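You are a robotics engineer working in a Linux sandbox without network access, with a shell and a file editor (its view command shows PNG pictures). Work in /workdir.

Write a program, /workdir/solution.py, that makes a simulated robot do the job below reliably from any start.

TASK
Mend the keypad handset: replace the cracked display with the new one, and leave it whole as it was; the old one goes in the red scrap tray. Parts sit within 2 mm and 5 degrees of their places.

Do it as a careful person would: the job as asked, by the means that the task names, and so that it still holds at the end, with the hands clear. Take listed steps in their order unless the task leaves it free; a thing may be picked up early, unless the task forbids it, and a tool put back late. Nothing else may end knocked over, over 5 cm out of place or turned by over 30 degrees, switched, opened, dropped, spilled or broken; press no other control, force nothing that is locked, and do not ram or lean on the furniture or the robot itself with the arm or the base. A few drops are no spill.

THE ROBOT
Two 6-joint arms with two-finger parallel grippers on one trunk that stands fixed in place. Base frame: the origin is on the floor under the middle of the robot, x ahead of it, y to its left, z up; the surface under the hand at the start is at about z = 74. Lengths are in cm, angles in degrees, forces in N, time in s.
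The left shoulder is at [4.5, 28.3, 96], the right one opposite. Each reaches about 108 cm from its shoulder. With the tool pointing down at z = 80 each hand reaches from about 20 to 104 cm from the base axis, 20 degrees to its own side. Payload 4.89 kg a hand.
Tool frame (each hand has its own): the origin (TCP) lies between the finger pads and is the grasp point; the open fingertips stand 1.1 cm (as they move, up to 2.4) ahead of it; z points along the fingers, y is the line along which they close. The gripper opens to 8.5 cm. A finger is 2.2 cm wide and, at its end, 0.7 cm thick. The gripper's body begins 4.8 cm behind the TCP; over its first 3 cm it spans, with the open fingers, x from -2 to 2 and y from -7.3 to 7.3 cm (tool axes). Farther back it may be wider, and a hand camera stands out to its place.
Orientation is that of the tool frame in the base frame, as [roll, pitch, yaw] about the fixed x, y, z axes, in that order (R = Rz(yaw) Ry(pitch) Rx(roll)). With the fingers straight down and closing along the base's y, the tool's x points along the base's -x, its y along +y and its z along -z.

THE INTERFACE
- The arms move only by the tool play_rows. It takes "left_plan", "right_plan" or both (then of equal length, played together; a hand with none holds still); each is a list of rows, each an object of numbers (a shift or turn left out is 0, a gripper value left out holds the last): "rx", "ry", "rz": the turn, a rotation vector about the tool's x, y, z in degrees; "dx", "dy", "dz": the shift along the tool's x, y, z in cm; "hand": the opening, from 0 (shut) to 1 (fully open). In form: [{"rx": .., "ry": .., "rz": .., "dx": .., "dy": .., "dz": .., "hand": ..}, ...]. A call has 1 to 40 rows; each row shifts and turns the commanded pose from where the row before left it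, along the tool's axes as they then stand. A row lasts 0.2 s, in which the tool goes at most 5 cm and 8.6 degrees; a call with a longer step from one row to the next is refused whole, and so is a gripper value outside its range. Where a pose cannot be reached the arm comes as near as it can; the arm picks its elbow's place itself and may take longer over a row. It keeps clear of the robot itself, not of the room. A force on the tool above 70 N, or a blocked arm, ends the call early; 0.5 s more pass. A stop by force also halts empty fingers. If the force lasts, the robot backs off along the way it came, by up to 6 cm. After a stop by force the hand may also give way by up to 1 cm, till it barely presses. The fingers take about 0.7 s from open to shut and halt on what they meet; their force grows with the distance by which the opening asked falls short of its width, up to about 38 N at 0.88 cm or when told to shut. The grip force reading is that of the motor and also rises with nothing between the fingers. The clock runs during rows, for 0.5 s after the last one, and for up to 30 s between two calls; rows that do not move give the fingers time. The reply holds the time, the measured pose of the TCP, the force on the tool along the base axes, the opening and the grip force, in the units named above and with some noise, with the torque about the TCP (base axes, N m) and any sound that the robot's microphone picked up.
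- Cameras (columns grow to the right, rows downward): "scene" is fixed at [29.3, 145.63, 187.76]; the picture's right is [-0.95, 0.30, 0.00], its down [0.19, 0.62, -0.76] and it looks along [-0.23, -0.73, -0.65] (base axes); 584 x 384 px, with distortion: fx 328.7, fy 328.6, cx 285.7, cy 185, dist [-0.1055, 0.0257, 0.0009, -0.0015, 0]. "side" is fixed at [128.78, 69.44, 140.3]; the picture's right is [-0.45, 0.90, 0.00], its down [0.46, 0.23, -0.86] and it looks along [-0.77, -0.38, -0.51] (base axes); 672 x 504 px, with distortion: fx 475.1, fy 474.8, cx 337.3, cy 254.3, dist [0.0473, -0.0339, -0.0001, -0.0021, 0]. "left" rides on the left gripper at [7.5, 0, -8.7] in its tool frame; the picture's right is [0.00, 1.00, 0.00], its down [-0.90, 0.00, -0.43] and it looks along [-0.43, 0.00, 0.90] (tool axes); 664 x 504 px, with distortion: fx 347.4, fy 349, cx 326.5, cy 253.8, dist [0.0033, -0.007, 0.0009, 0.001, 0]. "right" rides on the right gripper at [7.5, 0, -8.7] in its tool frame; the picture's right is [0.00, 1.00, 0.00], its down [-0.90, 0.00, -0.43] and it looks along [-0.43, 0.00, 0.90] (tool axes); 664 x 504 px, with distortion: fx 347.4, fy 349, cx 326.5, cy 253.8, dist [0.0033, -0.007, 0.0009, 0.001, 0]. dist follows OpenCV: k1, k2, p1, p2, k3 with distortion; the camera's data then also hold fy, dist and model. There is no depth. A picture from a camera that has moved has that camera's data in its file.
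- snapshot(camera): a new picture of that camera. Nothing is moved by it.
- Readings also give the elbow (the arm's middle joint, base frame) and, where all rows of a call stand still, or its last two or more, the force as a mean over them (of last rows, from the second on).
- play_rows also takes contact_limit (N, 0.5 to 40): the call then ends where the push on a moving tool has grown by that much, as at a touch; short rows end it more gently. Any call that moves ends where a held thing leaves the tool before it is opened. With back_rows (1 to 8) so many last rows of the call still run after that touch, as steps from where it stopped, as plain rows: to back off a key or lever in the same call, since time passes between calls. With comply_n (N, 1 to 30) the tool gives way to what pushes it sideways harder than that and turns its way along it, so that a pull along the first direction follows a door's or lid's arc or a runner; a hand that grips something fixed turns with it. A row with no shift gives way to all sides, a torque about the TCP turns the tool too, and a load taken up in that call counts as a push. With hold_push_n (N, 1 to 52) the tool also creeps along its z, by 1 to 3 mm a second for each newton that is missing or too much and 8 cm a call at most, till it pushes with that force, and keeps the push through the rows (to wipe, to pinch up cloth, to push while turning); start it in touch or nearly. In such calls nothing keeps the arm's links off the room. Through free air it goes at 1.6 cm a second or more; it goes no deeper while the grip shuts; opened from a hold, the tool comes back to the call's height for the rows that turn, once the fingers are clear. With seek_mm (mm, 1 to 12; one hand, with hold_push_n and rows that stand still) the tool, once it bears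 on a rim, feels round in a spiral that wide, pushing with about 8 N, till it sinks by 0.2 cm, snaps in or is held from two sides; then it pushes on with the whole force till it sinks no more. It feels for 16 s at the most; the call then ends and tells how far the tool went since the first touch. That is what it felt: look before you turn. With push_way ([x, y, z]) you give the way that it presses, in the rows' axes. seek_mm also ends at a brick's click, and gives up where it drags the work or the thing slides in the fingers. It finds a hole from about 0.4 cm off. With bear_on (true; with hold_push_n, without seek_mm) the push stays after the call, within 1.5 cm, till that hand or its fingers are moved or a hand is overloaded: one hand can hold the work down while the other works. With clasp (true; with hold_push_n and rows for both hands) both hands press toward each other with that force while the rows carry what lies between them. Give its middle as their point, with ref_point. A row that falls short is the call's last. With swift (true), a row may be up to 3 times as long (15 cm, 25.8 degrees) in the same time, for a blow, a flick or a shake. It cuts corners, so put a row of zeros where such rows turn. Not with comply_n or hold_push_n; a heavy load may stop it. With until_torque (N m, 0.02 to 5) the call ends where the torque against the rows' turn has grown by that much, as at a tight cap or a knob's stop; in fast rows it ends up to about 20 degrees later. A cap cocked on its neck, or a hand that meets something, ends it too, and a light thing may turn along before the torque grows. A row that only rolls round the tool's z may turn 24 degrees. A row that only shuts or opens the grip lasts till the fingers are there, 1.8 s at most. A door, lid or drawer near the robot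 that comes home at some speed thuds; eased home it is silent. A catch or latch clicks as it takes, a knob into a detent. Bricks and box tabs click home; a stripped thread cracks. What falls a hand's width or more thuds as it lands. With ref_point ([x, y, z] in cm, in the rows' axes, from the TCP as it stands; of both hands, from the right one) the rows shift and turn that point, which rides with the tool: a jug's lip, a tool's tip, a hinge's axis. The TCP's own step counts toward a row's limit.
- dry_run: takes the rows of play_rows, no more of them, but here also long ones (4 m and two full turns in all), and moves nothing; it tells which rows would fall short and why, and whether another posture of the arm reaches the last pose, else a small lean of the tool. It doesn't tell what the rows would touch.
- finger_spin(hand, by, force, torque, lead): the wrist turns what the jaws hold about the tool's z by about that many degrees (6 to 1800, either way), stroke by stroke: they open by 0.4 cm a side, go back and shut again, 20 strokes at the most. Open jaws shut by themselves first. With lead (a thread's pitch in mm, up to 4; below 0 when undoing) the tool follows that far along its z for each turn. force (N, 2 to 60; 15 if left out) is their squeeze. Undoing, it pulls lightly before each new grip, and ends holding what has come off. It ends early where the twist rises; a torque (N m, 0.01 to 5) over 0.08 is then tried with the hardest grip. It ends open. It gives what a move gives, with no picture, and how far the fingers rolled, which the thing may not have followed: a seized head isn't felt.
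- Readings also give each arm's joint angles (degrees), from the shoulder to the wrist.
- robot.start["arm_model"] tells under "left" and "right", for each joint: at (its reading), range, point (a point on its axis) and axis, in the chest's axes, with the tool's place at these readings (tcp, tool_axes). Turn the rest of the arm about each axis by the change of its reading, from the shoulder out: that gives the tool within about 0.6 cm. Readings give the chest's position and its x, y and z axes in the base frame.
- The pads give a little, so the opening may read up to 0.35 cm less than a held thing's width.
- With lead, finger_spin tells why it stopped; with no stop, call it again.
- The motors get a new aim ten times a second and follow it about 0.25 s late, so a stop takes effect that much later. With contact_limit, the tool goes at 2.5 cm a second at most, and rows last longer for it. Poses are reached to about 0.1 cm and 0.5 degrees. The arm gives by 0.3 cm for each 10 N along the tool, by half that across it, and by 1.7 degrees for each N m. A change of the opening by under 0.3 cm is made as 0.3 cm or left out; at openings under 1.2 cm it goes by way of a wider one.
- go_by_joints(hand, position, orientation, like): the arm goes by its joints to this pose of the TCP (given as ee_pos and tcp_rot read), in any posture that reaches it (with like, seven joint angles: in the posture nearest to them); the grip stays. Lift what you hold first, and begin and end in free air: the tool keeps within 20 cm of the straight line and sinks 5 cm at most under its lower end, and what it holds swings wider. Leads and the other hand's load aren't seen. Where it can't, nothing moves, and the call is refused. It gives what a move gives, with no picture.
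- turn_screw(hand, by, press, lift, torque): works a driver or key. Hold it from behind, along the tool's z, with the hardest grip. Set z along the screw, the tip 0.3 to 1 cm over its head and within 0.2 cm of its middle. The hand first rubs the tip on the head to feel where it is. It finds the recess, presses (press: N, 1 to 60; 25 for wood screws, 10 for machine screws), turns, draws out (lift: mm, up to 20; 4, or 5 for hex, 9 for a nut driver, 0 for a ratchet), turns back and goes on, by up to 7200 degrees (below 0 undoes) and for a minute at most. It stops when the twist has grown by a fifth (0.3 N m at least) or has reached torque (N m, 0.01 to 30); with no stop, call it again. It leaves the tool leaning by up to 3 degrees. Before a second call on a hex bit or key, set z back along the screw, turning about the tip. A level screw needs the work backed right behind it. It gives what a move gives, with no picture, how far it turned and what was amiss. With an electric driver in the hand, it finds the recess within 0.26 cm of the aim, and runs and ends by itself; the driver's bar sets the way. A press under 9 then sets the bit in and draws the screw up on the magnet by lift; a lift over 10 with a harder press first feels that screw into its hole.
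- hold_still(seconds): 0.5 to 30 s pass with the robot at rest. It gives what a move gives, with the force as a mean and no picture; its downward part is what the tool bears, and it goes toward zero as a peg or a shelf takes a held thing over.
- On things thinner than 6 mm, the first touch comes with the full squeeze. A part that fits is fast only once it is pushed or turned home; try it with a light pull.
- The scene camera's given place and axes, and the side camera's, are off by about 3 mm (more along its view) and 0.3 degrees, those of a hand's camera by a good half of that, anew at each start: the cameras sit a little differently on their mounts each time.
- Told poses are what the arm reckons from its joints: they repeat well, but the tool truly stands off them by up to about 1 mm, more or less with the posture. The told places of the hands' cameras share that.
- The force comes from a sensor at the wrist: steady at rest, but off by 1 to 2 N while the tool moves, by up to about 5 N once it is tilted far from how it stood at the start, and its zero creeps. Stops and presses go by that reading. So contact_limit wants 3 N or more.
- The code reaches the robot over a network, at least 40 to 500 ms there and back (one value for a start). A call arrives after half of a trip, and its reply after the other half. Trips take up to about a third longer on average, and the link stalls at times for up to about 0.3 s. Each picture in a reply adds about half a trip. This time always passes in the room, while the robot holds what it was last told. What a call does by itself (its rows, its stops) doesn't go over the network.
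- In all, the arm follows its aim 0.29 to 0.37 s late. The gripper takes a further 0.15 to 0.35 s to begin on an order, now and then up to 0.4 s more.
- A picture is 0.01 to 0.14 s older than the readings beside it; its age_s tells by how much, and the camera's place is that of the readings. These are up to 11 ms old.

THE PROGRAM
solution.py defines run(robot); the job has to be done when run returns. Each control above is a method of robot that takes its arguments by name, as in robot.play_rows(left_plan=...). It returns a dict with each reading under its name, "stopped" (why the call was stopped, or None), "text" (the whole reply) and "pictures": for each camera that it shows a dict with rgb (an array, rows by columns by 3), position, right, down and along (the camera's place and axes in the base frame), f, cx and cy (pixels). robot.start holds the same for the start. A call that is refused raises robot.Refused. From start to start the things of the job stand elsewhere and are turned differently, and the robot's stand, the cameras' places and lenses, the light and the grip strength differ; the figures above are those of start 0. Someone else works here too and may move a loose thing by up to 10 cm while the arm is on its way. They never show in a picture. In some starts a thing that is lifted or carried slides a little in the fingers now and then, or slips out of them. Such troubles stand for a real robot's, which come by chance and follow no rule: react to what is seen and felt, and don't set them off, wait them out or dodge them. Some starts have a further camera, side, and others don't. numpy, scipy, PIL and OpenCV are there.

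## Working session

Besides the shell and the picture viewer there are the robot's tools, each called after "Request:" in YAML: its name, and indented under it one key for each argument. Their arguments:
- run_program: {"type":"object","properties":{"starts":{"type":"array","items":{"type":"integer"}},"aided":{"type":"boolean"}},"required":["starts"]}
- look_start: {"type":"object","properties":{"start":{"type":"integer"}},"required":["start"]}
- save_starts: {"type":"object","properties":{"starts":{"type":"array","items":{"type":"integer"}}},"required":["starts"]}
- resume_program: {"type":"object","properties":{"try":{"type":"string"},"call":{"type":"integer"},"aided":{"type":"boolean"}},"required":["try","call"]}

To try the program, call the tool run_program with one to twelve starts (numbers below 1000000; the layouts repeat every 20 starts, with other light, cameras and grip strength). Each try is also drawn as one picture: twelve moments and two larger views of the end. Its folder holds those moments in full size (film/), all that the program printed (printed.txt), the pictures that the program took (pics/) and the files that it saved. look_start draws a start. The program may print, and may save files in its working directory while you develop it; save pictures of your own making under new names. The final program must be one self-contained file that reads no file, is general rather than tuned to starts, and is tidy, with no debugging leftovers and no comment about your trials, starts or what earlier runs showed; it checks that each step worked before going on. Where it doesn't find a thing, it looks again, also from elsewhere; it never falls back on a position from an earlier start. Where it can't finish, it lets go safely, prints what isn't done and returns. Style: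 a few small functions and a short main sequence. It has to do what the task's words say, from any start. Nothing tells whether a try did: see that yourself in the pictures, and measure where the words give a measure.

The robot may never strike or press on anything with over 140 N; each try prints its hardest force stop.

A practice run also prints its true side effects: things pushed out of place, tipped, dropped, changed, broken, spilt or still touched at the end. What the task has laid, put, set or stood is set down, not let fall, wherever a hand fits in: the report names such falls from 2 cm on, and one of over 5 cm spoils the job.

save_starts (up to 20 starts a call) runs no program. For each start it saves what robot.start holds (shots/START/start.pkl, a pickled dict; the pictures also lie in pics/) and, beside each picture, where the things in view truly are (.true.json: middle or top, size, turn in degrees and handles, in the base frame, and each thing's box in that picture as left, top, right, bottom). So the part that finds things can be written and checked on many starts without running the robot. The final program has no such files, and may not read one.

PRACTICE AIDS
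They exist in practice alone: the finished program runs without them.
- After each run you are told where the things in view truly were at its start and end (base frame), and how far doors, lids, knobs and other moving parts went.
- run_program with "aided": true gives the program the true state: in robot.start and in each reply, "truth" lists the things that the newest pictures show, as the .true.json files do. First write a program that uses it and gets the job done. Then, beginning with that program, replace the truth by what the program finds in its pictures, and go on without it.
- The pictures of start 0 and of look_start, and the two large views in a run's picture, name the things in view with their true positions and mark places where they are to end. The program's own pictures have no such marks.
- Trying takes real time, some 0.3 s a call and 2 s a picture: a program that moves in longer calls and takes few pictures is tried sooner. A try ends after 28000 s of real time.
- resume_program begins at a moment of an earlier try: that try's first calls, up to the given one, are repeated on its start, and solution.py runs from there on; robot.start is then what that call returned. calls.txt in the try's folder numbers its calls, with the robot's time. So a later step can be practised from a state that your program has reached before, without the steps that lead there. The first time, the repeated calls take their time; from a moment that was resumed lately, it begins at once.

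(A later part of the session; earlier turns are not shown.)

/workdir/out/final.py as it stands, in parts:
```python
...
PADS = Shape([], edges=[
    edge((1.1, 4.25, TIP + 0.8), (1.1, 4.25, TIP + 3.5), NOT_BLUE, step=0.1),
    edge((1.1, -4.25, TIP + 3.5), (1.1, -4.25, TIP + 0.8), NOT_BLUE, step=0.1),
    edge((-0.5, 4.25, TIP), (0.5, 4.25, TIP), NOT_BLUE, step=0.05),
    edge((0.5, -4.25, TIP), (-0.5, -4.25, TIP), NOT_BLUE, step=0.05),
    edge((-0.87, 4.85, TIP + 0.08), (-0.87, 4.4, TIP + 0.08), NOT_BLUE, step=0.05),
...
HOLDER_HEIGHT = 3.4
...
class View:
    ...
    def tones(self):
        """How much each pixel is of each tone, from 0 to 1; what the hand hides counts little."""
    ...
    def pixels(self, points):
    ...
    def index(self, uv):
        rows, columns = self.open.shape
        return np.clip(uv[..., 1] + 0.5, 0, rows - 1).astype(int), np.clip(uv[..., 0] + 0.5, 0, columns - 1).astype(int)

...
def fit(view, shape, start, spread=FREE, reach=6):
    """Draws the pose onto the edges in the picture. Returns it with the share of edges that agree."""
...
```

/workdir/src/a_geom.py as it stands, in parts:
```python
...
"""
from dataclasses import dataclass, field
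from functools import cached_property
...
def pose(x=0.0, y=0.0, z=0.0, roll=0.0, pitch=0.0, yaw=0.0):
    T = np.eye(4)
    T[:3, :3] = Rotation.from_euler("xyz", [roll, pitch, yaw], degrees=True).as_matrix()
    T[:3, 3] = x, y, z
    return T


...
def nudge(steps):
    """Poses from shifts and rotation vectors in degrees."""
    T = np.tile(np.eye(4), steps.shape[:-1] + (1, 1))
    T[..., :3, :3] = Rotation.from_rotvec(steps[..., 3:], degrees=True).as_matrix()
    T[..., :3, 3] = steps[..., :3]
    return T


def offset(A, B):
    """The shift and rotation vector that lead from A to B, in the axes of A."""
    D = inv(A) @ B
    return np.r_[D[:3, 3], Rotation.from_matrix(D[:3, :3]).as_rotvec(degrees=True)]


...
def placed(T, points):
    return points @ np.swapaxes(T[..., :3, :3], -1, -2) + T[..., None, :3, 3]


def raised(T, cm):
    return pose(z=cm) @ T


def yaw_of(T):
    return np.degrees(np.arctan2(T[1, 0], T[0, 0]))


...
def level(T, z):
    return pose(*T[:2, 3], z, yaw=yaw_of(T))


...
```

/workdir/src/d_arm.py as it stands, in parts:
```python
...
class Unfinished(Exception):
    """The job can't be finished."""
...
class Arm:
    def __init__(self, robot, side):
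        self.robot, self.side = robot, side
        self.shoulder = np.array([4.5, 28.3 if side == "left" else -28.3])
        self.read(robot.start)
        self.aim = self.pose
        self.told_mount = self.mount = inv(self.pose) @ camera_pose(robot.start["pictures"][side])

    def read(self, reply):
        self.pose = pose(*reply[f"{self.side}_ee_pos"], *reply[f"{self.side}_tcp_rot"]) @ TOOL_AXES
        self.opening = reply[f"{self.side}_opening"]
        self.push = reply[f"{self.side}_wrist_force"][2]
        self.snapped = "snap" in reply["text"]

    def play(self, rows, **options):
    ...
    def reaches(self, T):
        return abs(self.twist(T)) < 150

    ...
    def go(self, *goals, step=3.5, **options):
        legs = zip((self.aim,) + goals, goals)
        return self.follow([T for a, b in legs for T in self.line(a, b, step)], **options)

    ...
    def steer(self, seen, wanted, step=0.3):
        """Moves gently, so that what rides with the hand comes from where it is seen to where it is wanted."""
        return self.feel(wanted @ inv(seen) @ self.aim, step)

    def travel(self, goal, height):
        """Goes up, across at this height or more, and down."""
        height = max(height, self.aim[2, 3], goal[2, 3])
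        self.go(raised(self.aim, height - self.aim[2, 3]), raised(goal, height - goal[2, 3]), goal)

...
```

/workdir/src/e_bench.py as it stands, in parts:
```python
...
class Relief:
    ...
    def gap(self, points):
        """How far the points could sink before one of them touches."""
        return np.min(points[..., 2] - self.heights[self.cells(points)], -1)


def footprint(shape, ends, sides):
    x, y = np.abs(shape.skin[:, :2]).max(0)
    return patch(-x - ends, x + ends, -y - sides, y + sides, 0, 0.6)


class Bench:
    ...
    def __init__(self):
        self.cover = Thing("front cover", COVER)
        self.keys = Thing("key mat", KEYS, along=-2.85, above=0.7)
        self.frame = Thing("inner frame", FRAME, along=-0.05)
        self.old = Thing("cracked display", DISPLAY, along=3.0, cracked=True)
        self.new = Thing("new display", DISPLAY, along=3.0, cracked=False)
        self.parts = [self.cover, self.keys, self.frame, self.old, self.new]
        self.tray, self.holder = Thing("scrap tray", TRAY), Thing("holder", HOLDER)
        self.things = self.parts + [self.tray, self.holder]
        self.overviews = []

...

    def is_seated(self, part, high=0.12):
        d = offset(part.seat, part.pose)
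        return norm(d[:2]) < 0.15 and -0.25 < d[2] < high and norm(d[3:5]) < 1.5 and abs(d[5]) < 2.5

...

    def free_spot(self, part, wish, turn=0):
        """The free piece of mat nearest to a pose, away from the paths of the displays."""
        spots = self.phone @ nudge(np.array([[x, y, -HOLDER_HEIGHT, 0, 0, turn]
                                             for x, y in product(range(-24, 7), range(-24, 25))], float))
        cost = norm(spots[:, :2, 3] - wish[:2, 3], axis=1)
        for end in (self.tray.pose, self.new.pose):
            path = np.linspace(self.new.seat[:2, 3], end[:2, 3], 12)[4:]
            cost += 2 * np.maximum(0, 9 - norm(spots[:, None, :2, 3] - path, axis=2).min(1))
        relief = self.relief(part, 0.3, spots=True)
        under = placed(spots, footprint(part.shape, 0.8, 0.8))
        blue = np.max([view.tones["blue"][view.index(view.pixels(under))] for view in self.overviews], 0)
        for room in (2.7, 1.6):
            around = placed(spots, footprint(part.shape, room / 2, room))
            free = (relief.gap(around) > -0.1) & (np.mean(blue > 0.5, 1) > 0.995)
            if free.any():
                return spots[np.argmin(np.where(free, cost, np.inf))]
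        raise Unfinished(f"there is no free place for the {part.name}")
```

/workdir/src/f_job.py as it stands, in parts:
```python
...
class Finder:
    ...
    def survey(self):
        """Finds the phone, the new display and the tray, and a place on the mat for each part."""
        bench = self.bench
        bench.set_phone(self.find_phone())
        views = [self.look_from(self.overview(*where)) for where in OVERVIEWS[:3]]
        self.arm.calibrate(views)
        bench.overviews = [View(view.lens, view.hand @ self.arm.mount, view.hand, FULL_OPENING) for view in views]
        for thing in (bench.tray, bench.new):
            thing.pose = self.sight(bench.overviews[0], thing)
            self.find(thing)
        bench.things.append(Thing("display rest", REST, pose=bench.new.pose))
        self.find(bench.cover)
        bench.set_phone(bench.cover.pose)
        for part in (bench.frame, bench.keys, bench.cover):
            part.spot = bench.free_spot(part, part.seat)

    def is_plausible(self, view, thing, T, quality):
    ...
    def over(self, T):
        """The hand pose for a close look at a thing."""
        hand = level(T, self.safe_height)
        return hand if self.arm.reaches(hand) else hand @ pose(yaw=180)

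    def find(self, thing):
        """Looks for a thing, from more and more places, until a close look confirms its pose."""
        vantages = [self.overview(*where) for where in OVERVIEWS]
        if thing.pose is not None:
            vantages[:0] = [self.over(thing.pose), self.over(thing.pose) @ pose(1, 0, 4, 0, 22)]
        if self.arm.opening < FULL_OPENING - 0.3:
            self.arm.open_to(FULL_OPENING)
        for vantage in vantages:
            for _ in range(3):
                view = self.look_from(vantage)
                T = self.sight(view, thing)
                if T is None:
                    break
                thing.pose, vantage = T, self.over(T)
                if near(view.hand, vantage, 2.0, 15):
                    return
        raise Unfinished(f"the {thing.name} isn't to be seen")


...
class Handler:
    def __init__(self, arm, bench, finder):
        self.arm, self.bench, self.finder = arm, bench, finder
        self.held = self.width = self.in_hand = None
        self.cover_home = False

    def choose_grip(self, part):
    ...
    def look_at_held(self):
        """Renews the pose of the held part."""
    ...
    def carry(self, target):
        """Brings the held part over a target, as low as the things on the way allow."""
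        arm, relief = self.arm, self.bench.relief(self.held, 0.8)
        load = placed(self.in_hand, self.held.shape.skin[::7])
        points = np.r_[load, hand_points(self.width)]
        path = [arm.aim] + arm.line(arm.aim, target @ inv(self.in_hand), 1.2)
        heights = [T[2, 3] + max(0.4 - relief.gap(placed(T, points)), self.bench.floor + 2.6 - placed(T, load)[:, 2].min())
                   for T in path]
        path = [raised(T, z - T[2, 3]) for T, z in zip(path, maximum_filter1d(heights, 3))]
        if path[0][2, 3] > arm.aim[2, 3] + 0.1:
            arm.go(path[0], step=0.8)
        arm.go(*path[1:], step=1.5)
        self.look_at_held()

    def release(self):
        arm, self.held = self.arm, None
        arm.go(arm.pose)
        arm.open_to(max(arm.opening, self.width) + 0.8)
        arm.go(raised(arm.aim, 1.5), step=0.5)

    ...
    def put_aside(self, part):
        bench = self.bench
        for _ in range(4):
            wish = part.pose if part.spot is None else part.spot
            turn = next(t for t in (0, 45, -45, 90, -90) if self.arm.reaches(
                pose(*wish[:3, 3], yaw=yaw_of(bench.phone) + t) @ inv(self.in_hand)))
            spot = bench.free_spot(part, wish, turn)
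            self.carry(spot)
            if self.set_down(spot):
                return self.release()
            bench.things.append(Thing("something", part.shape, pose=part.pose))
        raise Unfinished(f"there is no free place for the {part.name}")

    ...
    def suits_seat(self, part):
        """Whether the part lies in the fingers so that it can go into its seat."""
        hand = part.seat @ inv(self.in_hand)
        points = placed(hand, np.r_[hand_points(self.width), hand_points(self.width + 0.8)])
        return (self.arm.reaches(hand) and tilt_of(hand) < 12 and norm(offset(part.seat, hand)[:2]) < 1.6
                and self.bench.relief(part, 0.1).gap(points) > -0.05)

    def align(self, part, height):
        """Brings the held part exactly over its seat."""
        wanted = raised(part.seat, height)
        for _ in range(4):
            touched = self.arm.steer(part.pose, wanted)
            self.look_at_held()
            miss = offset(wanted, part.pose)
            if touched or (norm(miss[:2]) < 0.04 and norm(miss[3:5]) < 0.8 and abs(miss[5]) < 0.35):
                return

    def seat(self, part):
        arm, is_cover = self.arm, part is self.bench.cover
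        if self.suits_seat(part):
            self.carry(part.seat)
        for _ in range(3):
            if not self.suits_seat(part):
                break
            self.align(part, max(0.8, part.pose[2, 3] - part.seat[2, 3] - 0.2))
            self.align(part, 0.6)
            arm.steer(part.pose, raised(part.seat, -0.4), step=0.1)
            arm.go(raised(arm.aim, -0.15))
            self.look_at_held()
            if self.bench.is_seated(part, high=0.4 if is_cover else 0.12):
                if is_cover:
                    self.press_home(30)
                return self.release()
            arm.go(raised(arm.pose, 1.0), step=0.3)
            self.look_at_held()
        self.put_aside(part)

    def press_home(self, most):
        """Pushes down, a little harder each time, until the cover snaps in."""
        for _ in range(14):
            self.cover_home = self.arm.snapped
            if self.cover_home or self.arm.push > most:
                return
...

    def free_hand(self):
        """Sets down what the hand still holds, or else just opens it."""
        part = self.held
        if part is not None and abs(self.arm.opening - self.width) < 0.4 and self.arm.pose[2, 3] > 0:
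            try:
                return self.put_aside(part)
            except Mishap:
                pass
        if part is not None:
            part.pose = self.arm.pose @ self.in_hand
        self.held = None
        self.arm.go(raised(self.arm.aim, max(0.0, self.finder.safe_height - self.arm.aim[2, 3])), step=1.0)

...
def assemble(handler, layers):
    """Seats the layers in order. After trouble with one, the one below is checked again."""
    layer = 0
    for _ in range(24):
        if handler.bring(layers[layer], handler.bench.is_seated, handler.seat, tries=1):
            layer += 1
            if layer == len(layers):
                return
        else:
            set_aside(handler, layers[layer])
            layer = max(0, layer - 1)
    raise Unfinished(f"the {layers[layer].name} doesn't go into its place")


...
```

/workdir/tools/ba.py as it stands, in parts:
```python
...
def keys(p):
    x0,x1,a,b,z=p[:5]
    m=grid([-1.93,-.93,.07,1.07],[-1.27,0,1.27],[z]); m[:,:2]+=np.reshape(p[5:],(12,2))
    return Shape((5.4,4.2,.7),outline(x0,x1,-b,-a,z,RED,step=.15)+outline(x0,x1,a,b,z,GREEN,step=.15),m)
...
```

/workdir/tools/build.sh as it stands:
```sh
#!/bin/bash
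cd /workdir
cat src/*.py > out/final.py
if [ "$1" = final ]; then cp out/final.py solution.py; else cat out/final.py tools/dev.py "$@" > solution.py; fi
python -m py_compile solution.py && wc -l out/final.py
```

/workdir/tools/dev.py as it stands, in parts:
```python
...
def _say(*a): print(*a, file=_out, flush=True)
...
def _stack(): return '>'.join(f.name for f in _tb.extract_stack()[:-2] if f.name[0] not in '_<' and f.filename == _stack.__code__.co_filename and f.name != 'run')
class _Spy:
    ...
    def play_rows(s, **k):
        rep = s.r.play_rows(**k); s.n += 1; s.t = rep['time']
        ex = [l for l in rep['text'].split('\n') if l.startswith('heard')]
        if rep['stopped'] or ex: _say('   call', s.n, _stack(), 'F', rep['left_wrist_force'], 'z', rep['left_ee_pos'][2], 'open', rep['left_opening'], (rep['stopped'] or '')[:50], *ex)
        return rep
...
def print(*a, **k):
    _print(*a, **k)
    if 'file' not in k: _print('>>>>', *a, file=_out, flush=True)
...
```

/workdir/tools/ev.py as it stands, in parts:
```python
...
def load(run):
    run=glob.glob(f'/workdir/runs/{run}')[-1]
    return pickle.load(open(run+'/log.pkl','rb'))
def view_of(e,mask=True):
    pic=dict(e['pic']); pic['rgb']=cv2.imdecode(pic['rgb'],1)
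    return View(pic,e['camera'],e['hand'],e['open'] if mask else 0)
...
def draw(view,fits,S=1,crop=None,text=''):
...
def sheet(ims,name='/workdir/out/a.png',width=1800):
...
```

View /workdir/out/a.png

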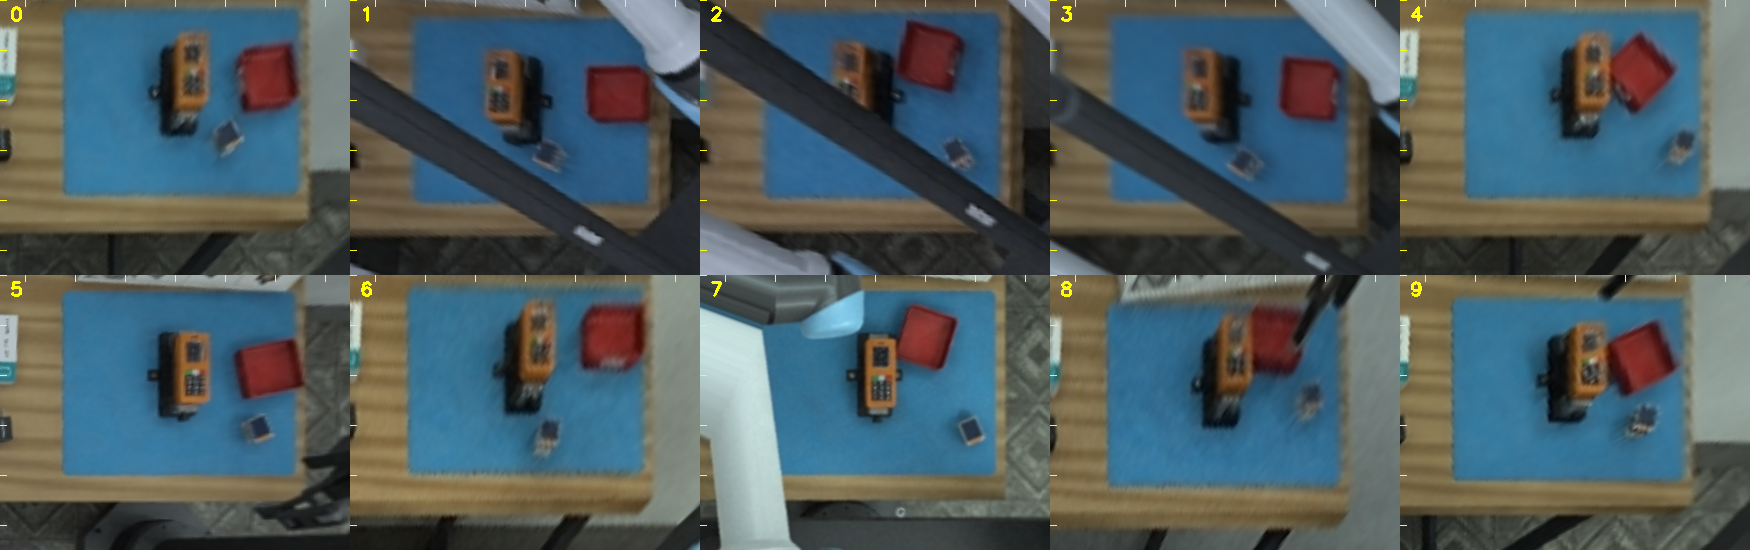

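```bash
cd /workdir; python - <<'E'
import re
def sub(f,a,b,c=1):
    s=open(f).read(); assert s.count(a)>=1,(f,a); open(f,'w').write(s.replace(a,b) if c==0 else s.replace(a,b,c))
A='src/d_arm.py'; B='src/e_bench.py'; J='src/f_job.py'
sub(A,'''        self.read(robot.start)
''','''        self.snapped = False
        self.read(robot.start)
''')
sub(A,'''        self.snapped = "snap" in reply["text"]
''','''        for sound in re.findall(r"\\b(snap|pop)\\b", reply["text"]):
            self.snapped = sound == "snap"
''')
sub('src/a_geom.py','from dataclasses','import re\nfrom dataclasses')
sub(A,'''    def travel(self''','''    def press(self, force):
        """Pushes down, a little harder each time, up to this force or until something snaps in."""
        for _ in range(14):
            if self.snapped or self.push > force:
                return
            self.go(raised(self.aim, -0.15))

    def travel(self''')
sub(B,'high=0.12','high=0.2')
sub(B,'along=-2.85','along=-2.87')
s=open(B).read(); i=s.index('    def free_spot')
open(B,'w').write(s[:i]+'''    def plan_spots(self):
        """Gives each part a place on the mat, on the side of the phone away from the tray."""
        side = -np.sign(offset(self.phone, self.tray.pose)[1])
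        for part, along, across in ((self.cover, -11, 17), (self.frame, 3, 11), (self.keys, -11, 8)):
            part.spot = self.free_spot(part, self.phone @ pose(along, side * across))

    def free_spot(self, part, wish, turn=0):
        """The free piece of mat nearest to a pose."""
        spots = self.phone @ nudge(np.array([[x, y, -HOLDER_HEIGHT, 0, 0, turn]
                                             for x, y in product(range(-24, 7), range(-24, 25))], float))
        distance = norm(spots[:, :2, 3] - wish[:2, 3], axis=1)
        relief = self.relief(part, 0.3, spots=True)
        under = placed(spots, footprint(part.shape, 0.8, 0.8))
        blue = np.max([view.tones["blue"][view.index(view.pixels(under))] for view in self.overviews], 0)
        for room in (2.5, 1.6):
            around = placed(spots, footprint(part.shape, 0.8, room))
            free = (relief.gap(around) > -0.1) & (np.mean(blue > 0.5, 1) > 0.995)
            if free.any():
                return spots[np.argmin(np.where(free, distance, np.inf))]
        raise Unfinished(f"there is no free place for the {part.name}")
''')
sub(J,'''        for part in (bench.frame, bench.keys, bench.cover):
            part.spot = bench.free_spot(part, part.seat)
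''','''        bench.plan_spots()
''')
sub(J,'''        hand = level(T, self.safe_height)
        return hand if self.arm.reaches(hand) else hand @ pose(yaw=180)
''','''        return pose(*T[:2, 3], self.safe_height, yaw=yaw_of(self.bench.phone))
''')
sub(J,'''        self.cover_home = False
''','')
sub(J,'''        for _ in range(4):
            touched = self.arm.steer''','''        for _ in range(3):
            touched = self.arm.steer''')
sub(J,'norm(miss[:2]) < 0.04 and norm(miss[3:5]) < 0.8 and abs(miss[5]) < 0.35','norm(miss[:2]) < 0.07 and norm(miss[3:5]) < 0.9 and abs(miss[5]) < 0.5')
s=open(J).read(); i=s.index('    def seat(self'); j=s.index('    def free_hand')
open(J,'w').write(s[:i]+'''    def seat(self, part):
        arm, is_cover = self.arm, part is self.bench.cover
        if self.suits_seat(part):
            self.carry(part.seat)
        for _ in range(3):
            if not self.suits_seat(part):
                break
            self.align(part, max(0.8, part.pose[2, 3] - part.seat[2, 3] - 0.2))
            self.align(part, 0.6)
            unloaded = arm.push
            arm.steer(part.pose, raised(part.seat, -0.4), step=0.1)
            arm.press(unloaded + 3)
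            self.look_at_held()
            if is_cover and self.bench.is_seated(part, high=0.4):
                arm.press(unloaded + 40)
            if arm.snapped if is_cover else self.bench.is_seated(part):
                return self.release()
            arm.go(raised(arm.pose, 1.0), step=0.3)
            self.look_at_held()
        self.put_aside(part)

    def is_fitted(self, part):
        return self.bench.is_seated(part) and (self.arm.snapped or part is not self.bench.cover)

'''+s[j:])
sub(J,' and self.arm.pose[2, 3] > 0','')
sub(J,'handler.bench.is_seated, handler.seat','handler.is_fitted, handler.seat')
sub(J,'arm.go(*path[1:], step=1.5)','arm.go(*path[1:], step=2.5)')
sub(J,'inv(self.in_hand), 1.2)','inv(self.in_hand), 1.5)')
sub('tools/dev.py',"(rep['stopped'] or '')[:50], *ex)","(rep['stopped'] or '')[11:].replace('(left hand)','')[:40], *ex)")
sub('tools/dev.py',"_say('   call', s.n, _stack(),","_say('   call', s.n, 't%.0f' % s.t, _stack().replace('bring>', '').replace('>go>follow>play', ''),")
E
tools/build.sh; python -c "
import pickle; s=pickle.load(open('shots/0/start.pkl','rb')); print(s.keys()); print(s['text'][:1500])"
```

```text
962 out/final.py
dict_keys(['stopped', 'text', 'time', 'left_ee_pos', 'left_tcp_rot', 'left_wrist_force', 'left_ft_torque', 'left_opening', 'left_grasp_force', 'left_joint angles', 'left_elbow', 'right_ee_pos', 'right_tcp_rot', 'right_wrist_force', 'right_ft_torque', 'right_opening', 'right_grasp_force', 'right_joint angles', 'right_elbow', 'chest position', 'chest axes', 'pictures', 'arm_model'])
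time: 0.0
left_ee_pos: [56.58, 22.84, 106.91]
left_tcp_rot: [180.0, -0.1, 180.0]
left_wrist_force: [0.0, 0.0, 0.0]
left_ft_torque: [0.0, 0.0, 0.0]
left_opening: 8.52
left_grasp_force: 0.1
left_joint angles: [6.4, 5.3, 0.0, 95.3, 100.4, 89.9, 6.4]
left_elbow: [9.79, 40.9, 138.3]
right_ee_pos: [59.85, -25.38, 107.11]
right_tcp_rot: [180.0, 0.0, -180.0]
right_wrist_force: [0.0, 0.0, 0.0]
right_ft_torque: [0.0, 0.0, 0.0]
right_opening: 8.52
right_grasp_force: 0.0
right_joint angles: [3.4, 8.3, 0.0, 91.6, 99.9, 90.0, 3.4]
right_elbow: [12.1, -40.89, 138.07]
chest position: [-0.01, 0.01, 96.01]
chest axes: [[1.0, -0.0002, 0.0], [0.0002, 1.0, 0.0], [0.0, 0.0, 1.0]]
```

Request:
run_program:
  starts: [1,4,5,6,8,9]
  aided: true

```text
start 1: the program ran to its end; ended at 306 s after 236 calls; force stops 0; side effects: none; picture: runs/013_start1/film.png
truly, at the start (base frame, cm): new display middle [44.3, 4.2, 75.8], turned -160.0 degrees; inner frame middle [56.7, 0.5, 78.1], turned -135.0 degrees; key mat middle [54.7, 2.5, 78.7], turned -135.0 degrees; phone body middle [56.8, 0.5, 77.4], turned -135.0 degrees; front cover middle [56.8, 0.5, 78.2], turned -135.0 degrees; cracked display middle [58.9, -1.6, 77.9], turned -135.0 degrees; keypad scrap top [43.3, -13.9, 74.6], turned 46.0 degrees; leaflet middle [83.9, -13.8, 87.3], turned -141.0 degrees; display rest middle [44.3, 4.2, 74.9], turned -160.0 degrees; red scrap tray middle [43.3, -13.9, 75.3], turned 46.0 degrees; black charger middle [74.8, 32.8, 75.0], turned -40.0 degrees
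truly, at the end (base frame, cm): new display middle [58.9, -1.6, 77.9], turned -135.0 degrees; inner frame middle [56.7, 0.5, 78.1], turned -135.0 degrees; key mat middle [54.8, 2.5, 78.7], turned -135.0 degrees; phone body middle [56.8, 0.5, 77.4], turned -135.0 degrees; front cover middle [56.8, 0.5, 78.2], turned -135.0 degrees; cracked display middle [43.2, -13.8, 74.8], turned -134.0 degrees; keypad scrap top [43.3, -13.9, 74.6], turned 46.0 degrees; display rest middle [44.3, 4.2, 74.9], turned -160.0 degrees; red scrap tray middle [43.3, -13.9, 75.3], turned 46.0 degrees; leaflet middle [83.9, -13.8, 87.3], turned -141.0 degrees; boxed phone middle [85.4, 22.0, 74.8], turned -47.0 degrees; black charger middle [74.8, 32.8, 75.0], turned -40.0 degrees
truly, parts that move: brown mailer right inner wall turns from 90 (shut) to 0 (open) degrees: 0 at the start, 0 to 0 on the way, 0 at the end; brown mailer right wall top turns from 90 (shut) to 0 (open) degrees: 0 at the start, 0 to 0 on the way, 0 at the end; brown mailer right outer wall turns from 90 (shut) to 0 (open) degrees: -0 at the start, -0 to -0 on the way, -0 at the end; brown mailer right front ear turns from 90 (shut) to 0 (open) degrees: -0 at the start, -0 to -0 on the way, -0 at the end; brown mailer right back ear turns from 90 (shut) to 0 (open) degrees: 0 at the start, 0 to 0 on the way, 0 at the end; brown mailer right lid wing turns from 90 (shut) to 0 (open) degrees: 0 at the start, 0 to 0 on the way, 0 at the end
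The handset is mended.
calls 236 pictures 83 time 305.7

start 4: the program ran to its end; ended at 382 s after 293 calls; force stops 0; side effects: none; picture: runs/013_start4/film.png
truly, at the start (base frame, cm): new display middle [38.5, -1.9, 75.8], turned -151.0 degrees; inner frame middle [60.3, 4.1, 78.1], turned -135.0 degrees; key mat middle [58.3, 6.1, 78.7], turned -135.0 degrees; phone body middle [60.3, 4.0, 77.4], turned -135.0 degrees; front cover middle [60.3, 4.0, 78.2], turned -135.0 degrees; cracked display middle [62.4, 1.9, 77.9], turned -135.0 degrees; keypad scrap top [54.8, -5.8, 74.6], turned 179.0 degrees; black charger middle [78.3, 36.3, 75.0], turned -40.0 degrees; boxed phone middle [89.0, 25.6, 74.8], turned -47.0 degrees; red scrap tray middle [54.8, -5.8, 75.3], turned 179.0 degrees; brown mailer right inner wall middle [87.0, 42.8, 74.1], turned to 0.0 degrees (shut 90.0, open 0.0); display rest middle [38.5, -1.9, 74.9], turned -151.0 degrees; brown mailer right wall top middle [89.5, 45.3, 74.1], turned to 0.0 degrees (shut 90.0, open 0.0); brown mailer right outer wall middle [92.0, 47.8, 74.1], turned to -0.0 degrees (shut 90.0, open 0.0); leaflet middle [86.2, -14.3, 87.3], turned -131.0 degrees; brown mailer right back ear middle [98.9, 42.7, 74.1], turned to 0.0 degrees (shut 90.0, open 0.0)
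truly, at the end (base frame, cm): new display middle [62.5, 1.9, 77.9], turned -135.0 degrees; inner frame middle [60.3, 4.1, 78.1], turned -135.0 degrees; key mat middle [58.3, 6.1, 78.7], turned -135.0 degrees; phone body middle [60.3, 4.0, 77.4], turned -135.0 degrees; front cover middle [60.3, 4.0, 78.2], turned -135.0 degrees; cracked display middle [54.7, -5.8, 74.8], turned 179.0 degrees; keypad scrap top [54.8, -5.8, 74.6], turned 179.0 degrees; red scrap tray middle [54.8, -5.8, 75.3], turned 179.0 degrees; display rest middle [38.5, -1.9, 74.9], turned -151.0 degrees; leaflet middle [86.2, -14.3, 87.3], turned -131.0 degrees; boxed phone middle [89.0, 25.6, 74.8], turned -47.0 degrees; black charger middle [78.3, 36.3, 75.0], turned -40.0 degrees
truly, parts that move: brown mailer right inner wall turns from 90 (shut) to 0 (open) degrees: 0 at the start, 0 to 0 on the way, 0 at the end; brown mailer right wall top turns from 90 (shut) to 0 (open) degrees: 0 at the start, 0 to 0 on the way, 0 at the end; brown mailer right outer wall turns from 90 (shut) to 0 (open) degrees: -0 at the start, -0 to -0 on the way, -0 at the end; brown mailer right back ear turns from 90 (shut) to 0 (open) degrees: 0 at the start, 0 to 0 on the way, 0 at the end; brown mailer right front ear turns from 90 (shut) to 0 (open) degrees: -0 at the start, -0 to -0 on the way, -0 at the end; brown mailer right lid wing turns from 90 (shut) to 0 (open) degrees: 0 at the start, 0 to 0 on the way, 0 at the end
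new display: stopped in row 6 (left hand): the held thing left the tool; the commanded pose is now the measured one
inner frame: it isn't where it was
The handset is mended.
calls 293 pictures 101 time 382.3

start 5: the program ran to its end; ended at 282 s after 237 calls; force stops 0; side effects: none; picture: runs/013_start5/film.png
truly, at the start (base frame, cm): new display middle [45.3, 4.6, 75.8], turned -113.0 degrees; inner frame middle [63.8, 7.6, 78.1], turned -135.0 degrees; key mat middle [61.8, 9.6, 78.7], turned -135.0 degrees; phone body middle [63.9, 7.6, 77.4], turned -135.0 degrees; front cover middle [63.9, 7.6, 78.2], turned -135.0 degrees; cracked display middle [66.0, 5.4, 77.9], turned -135.0 degrees; keypad scrap top [52.0, -5.6, 74.6], turned 56.0 degrees; red scrap tray middle [52.0, -5.6, 75.3], turned 56.0 degrees; leaflet middle [82.2, -13.0, 87.3], turned -138.0 degrees; display rest middle [45.3, 4.6, 74.9], turned -113.0 degrees; black charger middle [81.9, 39.9, 75.0], turned -40.0 degrees
truly, at the end (base frame, cm): new display middle [66.0, 5.4, 77.9], turned -135.0 degrees; inner frame middle [63.8, 7.6, 78.1], turned -135.0 degrees; key mat middle [61.8, 9.6, 78.7], turned -135.0 degrees; phone body middle [63.9, 7.6, 77.4], turned -135.0 degrees; front cover middle [63.9, 7.6, 78.2], turned -135.0 degrees; cracked display middle [51.8, -5.6, 74.8], turned -124.0 degrees; keypad scrap top [52.0, -5.6, 74.6], turned 56.0 degrees; red scrap tray middle [52.0, -5.6, 75.3], turned 56.0 degrees; display rest middle [45.3, 4.6, 74.9], turned -113.0 degrees; leaflet middle [82.2, -13.0, 87.3], turned -138.0 degrees; boxed phone middle [92.5, 29.1, 74.8], turned -47.0 degrees; black charger middle [81.9, 39.9, 75.0], turned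 -40.0 degrees
truly, parts that move: brown mailer right inner wall turns from 90 (shut) to 0 (open) degrees: 0 at the start, 0 to 0 on the way, 0 at the end; brown mailer right wall top turns from 90 (shut) to 0 (open) degrees: 0 at the start, 0 to 0 on the way, 0 at the end; brown mailer right outer wall turns from 90 (shut) to 0 (open) degrees: -0 at the start, -0 to -0 on the way, -0 at the end; brown mailer right front ear turns from 90 (shut) to 0 (open) degrees: -0 at the start, -0 to -0 on the way, -0 at the end; brown mailer right back ear turns from 90 (shut) to 0 (open) degrees: 0 at the start, 0 to 0 on the way, 0 at the end
The handset is mended.
calls 237 pictures 83 time 282.0

start 6: the program ran to its end; ended at 332 s after 281 calls; force stops 0; side effects: none; picture: runs/013_start6/film.png
truly, at the start (base frame, cm): new display middle [47.2, 4.3, 75.8], turned -141.0 degrees; inner frame middle [60.3, -3.0, 78.1], turned -135.0 degrees; key mat middle [58.3, -1.0, 78.7], turned -135.0 degrees; phone body middle [60.3, -3.0, 77.4], turned -135.0 degrees; front cover middle [60.3, -3.0, 78.2], turned -135.0 degrees; cracked display middle [62.4, -5.2, 77.9], turned -135.0 degrees; keypad scrap top [51.8, -18.6, 74.6], turned -135.0 degrees; leaflet middle [82.3, -24.0, 87.3], turned -136.0 degrees; red scrap tray middle [51.8, -18.6, 75.3], turned -135.0 degrees; display rest middle [47.2, 4.3, 74.9], turned -141.0 degrees; black charger middle [78.3, 29.3, 75.0], turned -40.0 degrees
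truly, at the end (base frame, cm): new display middle [62.4, -5.2, 77.9], turned -135.0 degrees; inner frame middle [60.3, -3.0, 78.1], turned -135.0 degrees; key mat middle [58.3, -1.0, 78.7], turned -135.0 degrees; phone body middle [60.3, -3.0, 77.4], turned -135.0 degrees; front cover middle [60.3, -3.0, 78.2], turned -135.0 degrees; cracked display middle [51.8, -18.5, 74.8], turned -135.0 degrees; keypad scrap top [51.8, -18.6, 74.6], turned -135.0 degrees; display rest middle [47.2, 4.3, 74.9], turned -141.0 degrees; red scrap tray middle [51.8, -18.6, 75.3], turned -135.0 degrees; leaflet middle [82.3, -24.0, 87.3], turned -136.0 degrees; boxed phone middle [89.0, 18.5, 74.8], turned -47.0 degrees; black charger middle [78.3, 29.3, 75.0], turned -40.0 degrees
truly, parts that move: brown mailer right inner wall turns from 90 (shut) to 0 (open) degrees: 0 at the start, 0 to 0 on the way, 0 at the end; brown mailer right wall top turns from 90 (shut) to 0 (open) degrees: 0 at the start, 0 to 0 on the way, 0 at the end; brown mailer right outer wall turns from 90 (shut) to 0 (open) degrees: -0 at the start, -0 to -0 on the way, -0 at the end; brown mailer right front ear turns from 90 (shut) to 0 (open) degrees: -0 at the start, -0 to -0 on the way, -0 at the end; brown mailer right back ear turns from 90 (shut) to 0 (open) degrees: 0 at the start, 0 to 0 on the way, 0 at the end
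key mat: stopped in row 8 (left hand): the held thing left the tool; the commanded pose is now the measured one
The handset is mended.
calls 281 pictures 98 time 331.9

start 8: the program ran to its end; ended at 19 s after 11 calls; force stops 0; side effects: none; picture: runs/013_start8/film.png
truly, at the start (base frame, cm): new display middle [52.0, 2.3, 75.8], turned -127.0 degrees; inner frame middle [67.4, 11.1, 78.1], turned -135.0 degrees; key mat middle [65.3, 13.1, 78.7], turned -135.0 degrees; phone body middle [67.4, 11.1, 77.4], turned -135.0 degrees; front cover middle [67.4, 11.1, 78.2], turned -135.0 degrees; cracked display middle [69.5, 9.0, 77.9], turned -135.0 degrees; keypad scrap top [65.5, -1.1, 74.6], turned 38.0 degrees; red scrap tray middle [65.5, -1.1, 75.3], turned 38.0 degrees; display rest middle [52.0, 2.3, 74.9], turned -127.0 degrees; leaflet middle [87.9, -9.8, 87.3], turned -129.0 degrees; black charger middle [85.4, 43.4, 75.0], turned -40.0 degrees
truly, at the end (base frame, cm): new display middle [52.0, 2.3, 75.8], turned -127.0 degrees; inner frame middle [67.4, 11.1, 78.1], turned -135.0 degrees; key mat middle [65.3, 13.1, 78.7], turned -135.0 degrees; phone body middle [67.4, 11.1, 77.4], turned -135.0 degrees; front cover middle [67.4, 11.1, 78.2], turned -135.0 degrees; cracked display middle [69.5, 9.0, 77.9], turned -135.0 degrees; keypad scrap top [65.5, -1.1, 74.6], turned 38.0 degrees; display rest middle [52.0, 2.3, 74.9], turned -127.0 degrees; red scrap tray middle [65.5, -1.1, 75.3], turned 38.0 degrees
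truly, parts that move: brown mailer right inner wall turns from 90 (shut) to 0 (open) degrees: 0 at the start, 0 to 0 on the way, 0 at the end; brown mailer right wall top turns from 90 (shut) to 0 (open) degrees: 0 at the start, 0 to 0 on the way, 0 at the end
Not done: the camera doesn't show the fingers clearly.
calls 11 pictures 4 time 18.7

start 9: the program ran to its end; ended at 356 s after 252 calls; force stops 0; side effects: none; picture: runs/013_start9/film.png
truly, at the start (base frame, cm): new display middle [43.8, 0.5, 75.8], turned -149.0 degrees; inner frame middle [60.3, 4.1, 78.1], turned -135.0 degrees; key mat middle [58.3, 6.1, 78.7], turned -135.0 degrees; phone body middle [60.3, 4.0, 77.4], turned -135.0 degrees; front cover middle [60.3, 4.0, 78.2], turned -135.0 degrees; cracked display middle [62.4, 1.9, 77.9], turned -135.0 degrees; keypad scrap top [52.8, -8.1, 74.6], turned -21.0 degrees; red scrap tray middle [52.8, -8.1, 75.3], turned -21.0 degrees; black charger middle [78.3, 36.3, 75.0], turned -40.0 degrees; display rest middle [43.8, 0.5, 74.9], turned -149.0 degrees; leaflet middle [81.6, -18.9, 87.3], turned -137.0 degrees; boxed phone middle [89.0, 25.6, 74.8], turned -47.0 degrees; brown mailer right inner wall middle [87.0, 42.8, 74.1], turned to 0.0 degrees (shut 90.0, open 0.0); brown mailer right wall top middle [89.5, 45.3, 74.1], turned to 0.0 degrees (shut 90.0, open 0.0); brown mailer right outer wall middle [92.0, 47.8, 74.1], turned to -0.0 degrees (shut 90.0, open 0.0); brown mailer right front ear middle [86.9, 54.7, 74.1], turned to -0.0 degrees (shut 90.0, open 0.0)
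truly, at the end (base frame, cm): new display middle [62.4, 1.9, 77.9], turned -135.0 degrees; inner frame middle [60.3, 4.0, 78.1], turned -135.0 degrees; key mat middle [58.2, 6.0, 78.7], turned -135.0 degrees; phone body middle [60.3, 4.0, 77.4], turned -135.0 degrees; front cover middle [60.3, 4.0, 78.2], turned -135.0 degrees; cracked display middle [52.1, -8.4, 74.8], turned -111.0 degrees; keypad scrap top [52.8, -8.1, 74.6], turned -21.0 degrees; red scrap tray middle [52.8, -8.1, 75.3], turned -21.0 degrees; display rest middle [43.8, 0.5, 74.9], turned -149.0 degrees; leaflet middle [81.6, -18.9, 87.3], turned -137.0 degrees; boxed phone middle [89.0, 25.6, 74.8], turned -47.0 degrees; black charger middle [78.3, 36.3, 75.0], turned -40.0 degrees
truly, parts that move: brown mailer right inner wall turns from 90 (shut) to 0 (open) degrees: 0 at the start, 0 to 0 on the way, 0 at the end; brown mailer right wall top turns from 90 (shut) to 0 (open) degrees: 0 at the start, 0 to 0 on the way, 0 at the end; brown mailer right outer wall turns from 90 (shut) to 0 (open) degrees: -0 at the start, -0 to -0 on the way, -0 at the end; brown mailer right front ear turns from 90 (shut) to 0 (open) degrees: -0 at the start, -0 to -0 on the way, -0 at the end; brown mailer right back ear turns from 90 (shut) to 0 (open) degrees: 0 at the start, 0 to 0 on the way, 0 at the end
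inner frame: it isn't where it was
The handset is mended.
calls 252 pictures 88 time 356.1
```

```bash
cd /workdir; cat > tools/cal.py <<'E'
exec(open('/workdir/tools/ev.py').read())
for r in sorted(glob.glob('/workdir/runs/01[1-9]_*')+glob.glob('/workdir/runs/0[2-9]*')):
    log=pickle.load(open(r+'/log.pkl','rb')); out=[]
    for e in log[:4]:
        v=view_of(e,False); T,q=fit(v,PADS,v.hand,(0.5,0.5,0.5,1e-3,1e-3,1e-3),9); out.append('%.2f %s'%(q,offset(v.hand,T)[:3]))
    print(r[-10:],*out,sep=' | ')
log=load('013_start8'); ims=[]
for e in log[1:4]:
    v=view_of(e,False); T,q=fit(v,PADS,v.hand,(0.5,0.5,0.5,1e-3,1e-3,1e-3),9); ims.append(draw(v,[(PADS,T)],2.5,(90,280,590,440)))
sheet(ims)
E
python tools/cal.py; for s in 1 4 5 6 9; do echo == $s; grep -E '>>>>|NONE|left the|left|snap|pop|spot.*cover|seat>held' runs/013_start$s/dev.txt | cut -c1-150; done
```

```text
011_start0 | 0.87 [-0.23  0.04  0.41] | 0.72 [-0.22  0.04  0.4 ] | 0.73 [-0.22  0.04  0.41] | 0.73 [-0.22  0.04  0.44]
012_start1 | 0.99 [ 0.02  0.02 -0.  ] | 0.95 [ 0.03  0.03 -0.  ] | 0.77 [0.03 0.03 0.01] | 0.64 [0.02 0.02 0.01]
012_start2 | 0.85 [-0.17  0.19  0.07] | 0.69 [-0.17  0.19  0.08] | 0.78 [-0.17  0.19  0.07] | 0.82 [-0.17  0.19  0.07]
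012_start3 | 0.92 [ 0.01 -0.13  0.2 ] | 0.93 [ 0.02 -0.13  0.2 ] | 0.85 [ 0.01 -0.13  0.2 ] | 0.84 [ 0.02 -0.13  0.19]
012_start7 | 0.48 [ 0.04 -0.    0.21] | 0.72 [-0.23 -0.14 -0.08] | 0.78 [-0.24 -0.14 -0.08] | 0.82 [-0.24 -0.14 -0.09]
013_start1 | 0.99 [ 0.02  0.02 -0.  ] | 0.95 [ 0.03  0.03 -0.  ] | 0.78 [0.03 0.03 0.01] | 0.65 [ 0.02  0.02 -0.01]
013_start4 | 0.92 [-0.02  0.21 -0.07] | 0.93 [-0.02  0.21 -0.08] | 0.78 [-0.02  0.21 -0.08] | 0.76 [-0.02  0.21 -0.07]
013_start5 | 0.97 [ 0.13  0.02 -0.25] | 0.86 [ 0.13  0.02 -0.25] | 0.69 [ 0.13  0.02 -0.26] | 0.82 [ 0.14  0.02 -0.21]
013_start6 | 0.92 [-0.07 -0.01  0.36] | 0.74 [-0.06 -0.01  0.39] | 0.71 [-0.07 -0.01  0.38] | 0.52 [-0.07 -0.02  0.01]
013_start8 | 0.94 [-0.15 -0.36 -0.13] | 0.70 [-0.14 -0.35 -0.14] | 0.32 [ 0.3  -0.15 -0.08] | 0.54 [ 0.12 -0.24 -0.44]
013_start9 | 0.84 [-0.1  -0.07  0.02] | 0.85 [-0.1  -0.06  0.01] | 0.78 [-0.1  -0.06  0.  ] | 0.79 [-0.1  -0.06  0.04]
== 1
   spot front cover [-11.  17.   0.] 0.4s
   call 27 t41 set_aside>pick F [0.0, 0.4, -1.3] z 81.7 open 5.59  heard: pop
   spot front cover [-11.  17.   0.] 0.1s
#50 c134 assemble>seat>held new display q 1.00/0.89 seat [-0.04 -0.05  0.09  0.08  0.07 -0.07] err [ 0.06 -0.06  0.08 -0.02] 
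#63 c169 assemble>seat>held inner frame q 1.00/0.96 seat [-0.01 -0.05  0.03  0.13 -0.17 -0.14] err [ 0.07  0.01  0.03 -0.08] 
#72 c197 assemble>seat>held key mat q 0.87/0.94 seat [ 0.01  0.08  0.14  0.29 -0.   -0.22] err [ 0.03  0.06  0.03 -0.17] 
#81 c225 assemble>seat>held front cover q 1.00/0.99 seat [ 0.05 -0.01  0.13  0.31 -0.03  0.06] err [0.04 0.04 0.03 0.11] 
   call 229 t296 assemble>seat>press F [-7.3, 6.7, 21.9] z 79.91 open 5.59  heard: snap
>>>> The handset is mended.
>>>> calls 236 pictures 83 time 305.7
== 4
   spot front cover [-11.  17.  -0.] 0.3s
   call 25 t41 set_aside>pick F [-0.5, 0.1, -1.2] z 81.64 open 5.61  heard: pop
   spot front cover [-11.  17.  -0.] 0.2s
   call 124 t169 assemble>seat>carry F [-0.7, -0.4, 0.1] z 79.36 open 3.13 row 6 : the held thing left the tool; th
>>>> new display: stopped in row 6 (left hand): the held thing left the tool; the commanded pose is now the measured one
#63 c176 assemble>seat>held new display q 0.98/0.90 seat [ 0.   -0.01  0.05  0.12 -0.07 -0.23] err [-0.01 -0.05  0.05 -0.43] 
#66 c188 assemble>pick>lying inner frame NONE true [ 6.21 15.05 -3.4   0.    0.    0.2 ] tilt 0 
>>>> inner frame: it isn't where it was
#79 c222 assemble>seat>held inner frame q 1.00/0.93 seat [-0.    0.03  0.01 -0.01 -0.39  0.05] err [ 0.05 -0.    0.01 -0.15] 
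#89 c252 assemble>seat>held key mat q 0.92/0.94 seat [-0.07 -0.04 -0.01 -0.25 -0.25  0.18] err [ 0.06 -0.   -0.01 -0.02] 
#99 c282 assemble>seat>held front cover q 1.00/0.99 seat [ 0.03  0.03  0.09  0.23 -0.14 -0.1 ] err [-0.01 -0.01 -0.01 -0.3 ] 
   call 286 t374 assemble>seat>press F [-3.7, -1.0, 16.4] z 79.85 open 5.61  heard: snap
>>>> The handset is mended.
>>>> calls 293 pictures 101 time 382.3
== 5
   spot front cover [-11.  17.   0.] 0.3s
   call 25 t38 set_aside>pick F [0.3, -0.1, -0.7] z 81.67 open 5.61  heard: pop
   spot front cover [-11.  17.   0.] 0.1s
#50 c135 assemble>seat>held new display q 1.00/0.88 seat [ 0.01 -0.    0.03 -0.04 -0.13 -0.1 ] err [ 0.    0.02  0.02 -0.  ] 
#61 c166 assemble>seat>held inner frame q 1.00/0.96 seat [ 0.   -0.    0.    0.09 -0.17  0.12] err [ 0.06  0.02 -0.    0.22] 
#71 c196 assemble>seat>held key mat q 0.96/0.94 seat [ 0.04 -0.04  0.07 -0.14 -0.08  0.09] err [ 0.03  0.05 -0.04  0.18] 
#81 c226 assemble>seat>held front cover q 1.00/0.99 seat [ 0.06  0.02  0.12  0.16  0.02 -0.31] err [ 0.02  0.04  0.02 -0.22] 
   call 230 t274 assemble>seat>press F [-3.4, 5.6, 19.9] z 79.91 open 5.61  heard: snap
>>>> The handset is mended.
>>>> calls 237 pictures 83 time 282.0
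== 6
   spot front cover [-11.  17.  -0.] 0.2s
   call 25 t37 set_aside>pick F [0.0, 0.1, -0.8] z 81.67 open 5.6  heard: pop
   spot front cover [-11.  17.  -0.] 0.1s
#51 c137 assemble>seat>held new display q 1.00/0.89 seat [ 0.04  0.01  0.02  0.16  0.   -0.18] err [ 0.07 -0.   -0.01 -0.36] 
#62 c169 assemble>seat>held inner frame q 1.00/0.96 seat [-0.03  0.02  0.04 -0.17 -0.16  0.23] err [-0.01 -0.06  0.02  0.06] 
   call 188 t225 assemble>seat>carry F [-0.8, -0.1, 0.1] z 81.47 open 3.12 row 8 : the held thing left the tool; th
>>>> key mat: stopped in row 8 (left hand): the held thing left the tool; the commanded pose is now the measured one
#86 c240 assemble>seat>held key mat q 0.90/0.94 seat [-0.04  0.04  0.05  0.04 -0.1   0.01] err [-0.02 -0.02  0.02 -0.16] 
#96 c270 assemble>seat>held front cover q 1.00/0.99 seat [ 0.01  0.    0.13  0.16  0.13 -0.04] err [-0.06 -0.07  0.01 -0.21] 
   call 274 t323 assemble>seat>press F [-2.4, 2.5, 17.8] z 79.87 open 5.6  heard: snap
>>>> The handset is mended.
>>>> calls 281 pictures 98 time 331.9
== 9
   spot front cover [-11.  17.  -0.] 0.3s
   call 27 t45 set_aside>pick F [0.0, -0.3, -0.8] z 81.68 open 5.59  heard: pop
   spot front cover [-11.  17.  -0.] 0.2s
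#50 c134 assemble>seat>held new display q 0.99/0.87 seat [-0.02 -0.02  0.09  0.07 -0.08  0.31] err [ 0.07 -0.01  0.11  0.35] 
#53 c146 assemble>pick>lying inner frame NONE true [11.34  9.81 -3.42  0.    0.    0.96] tilt 0 
>>>> inner frame: it isn't where it was
#66 c180 assemble>seat>held inner frame q 1.00/0.93 seat [ 0.    0.02  0.02 -0.18 -0.31  0.2 ] err [0.01 0.03 0.04 0.24] 
#76 c210 assemble>seat>held key mat q 0.94/0.96 seat [-0.03  0.   -0.01 -0.22 -0.09 -0.06] err [ 0.13  0.01  0.02 -0.02] 
#86 c239 assemble>seat>held front cover q 1.00/0.98 seat [ 0.01  0.01  0.13  0.26 -0.11  0.03] err [0.06 0.02 0.05 0.06] 
   call 245 t347 assemble>seat>press F [-3.6, 2.9, 20.8] z 79.94 open 5.59  heard: snap
>>>> The handset is mended.
>>>> calls 252 pictures 88 time 356.1
```

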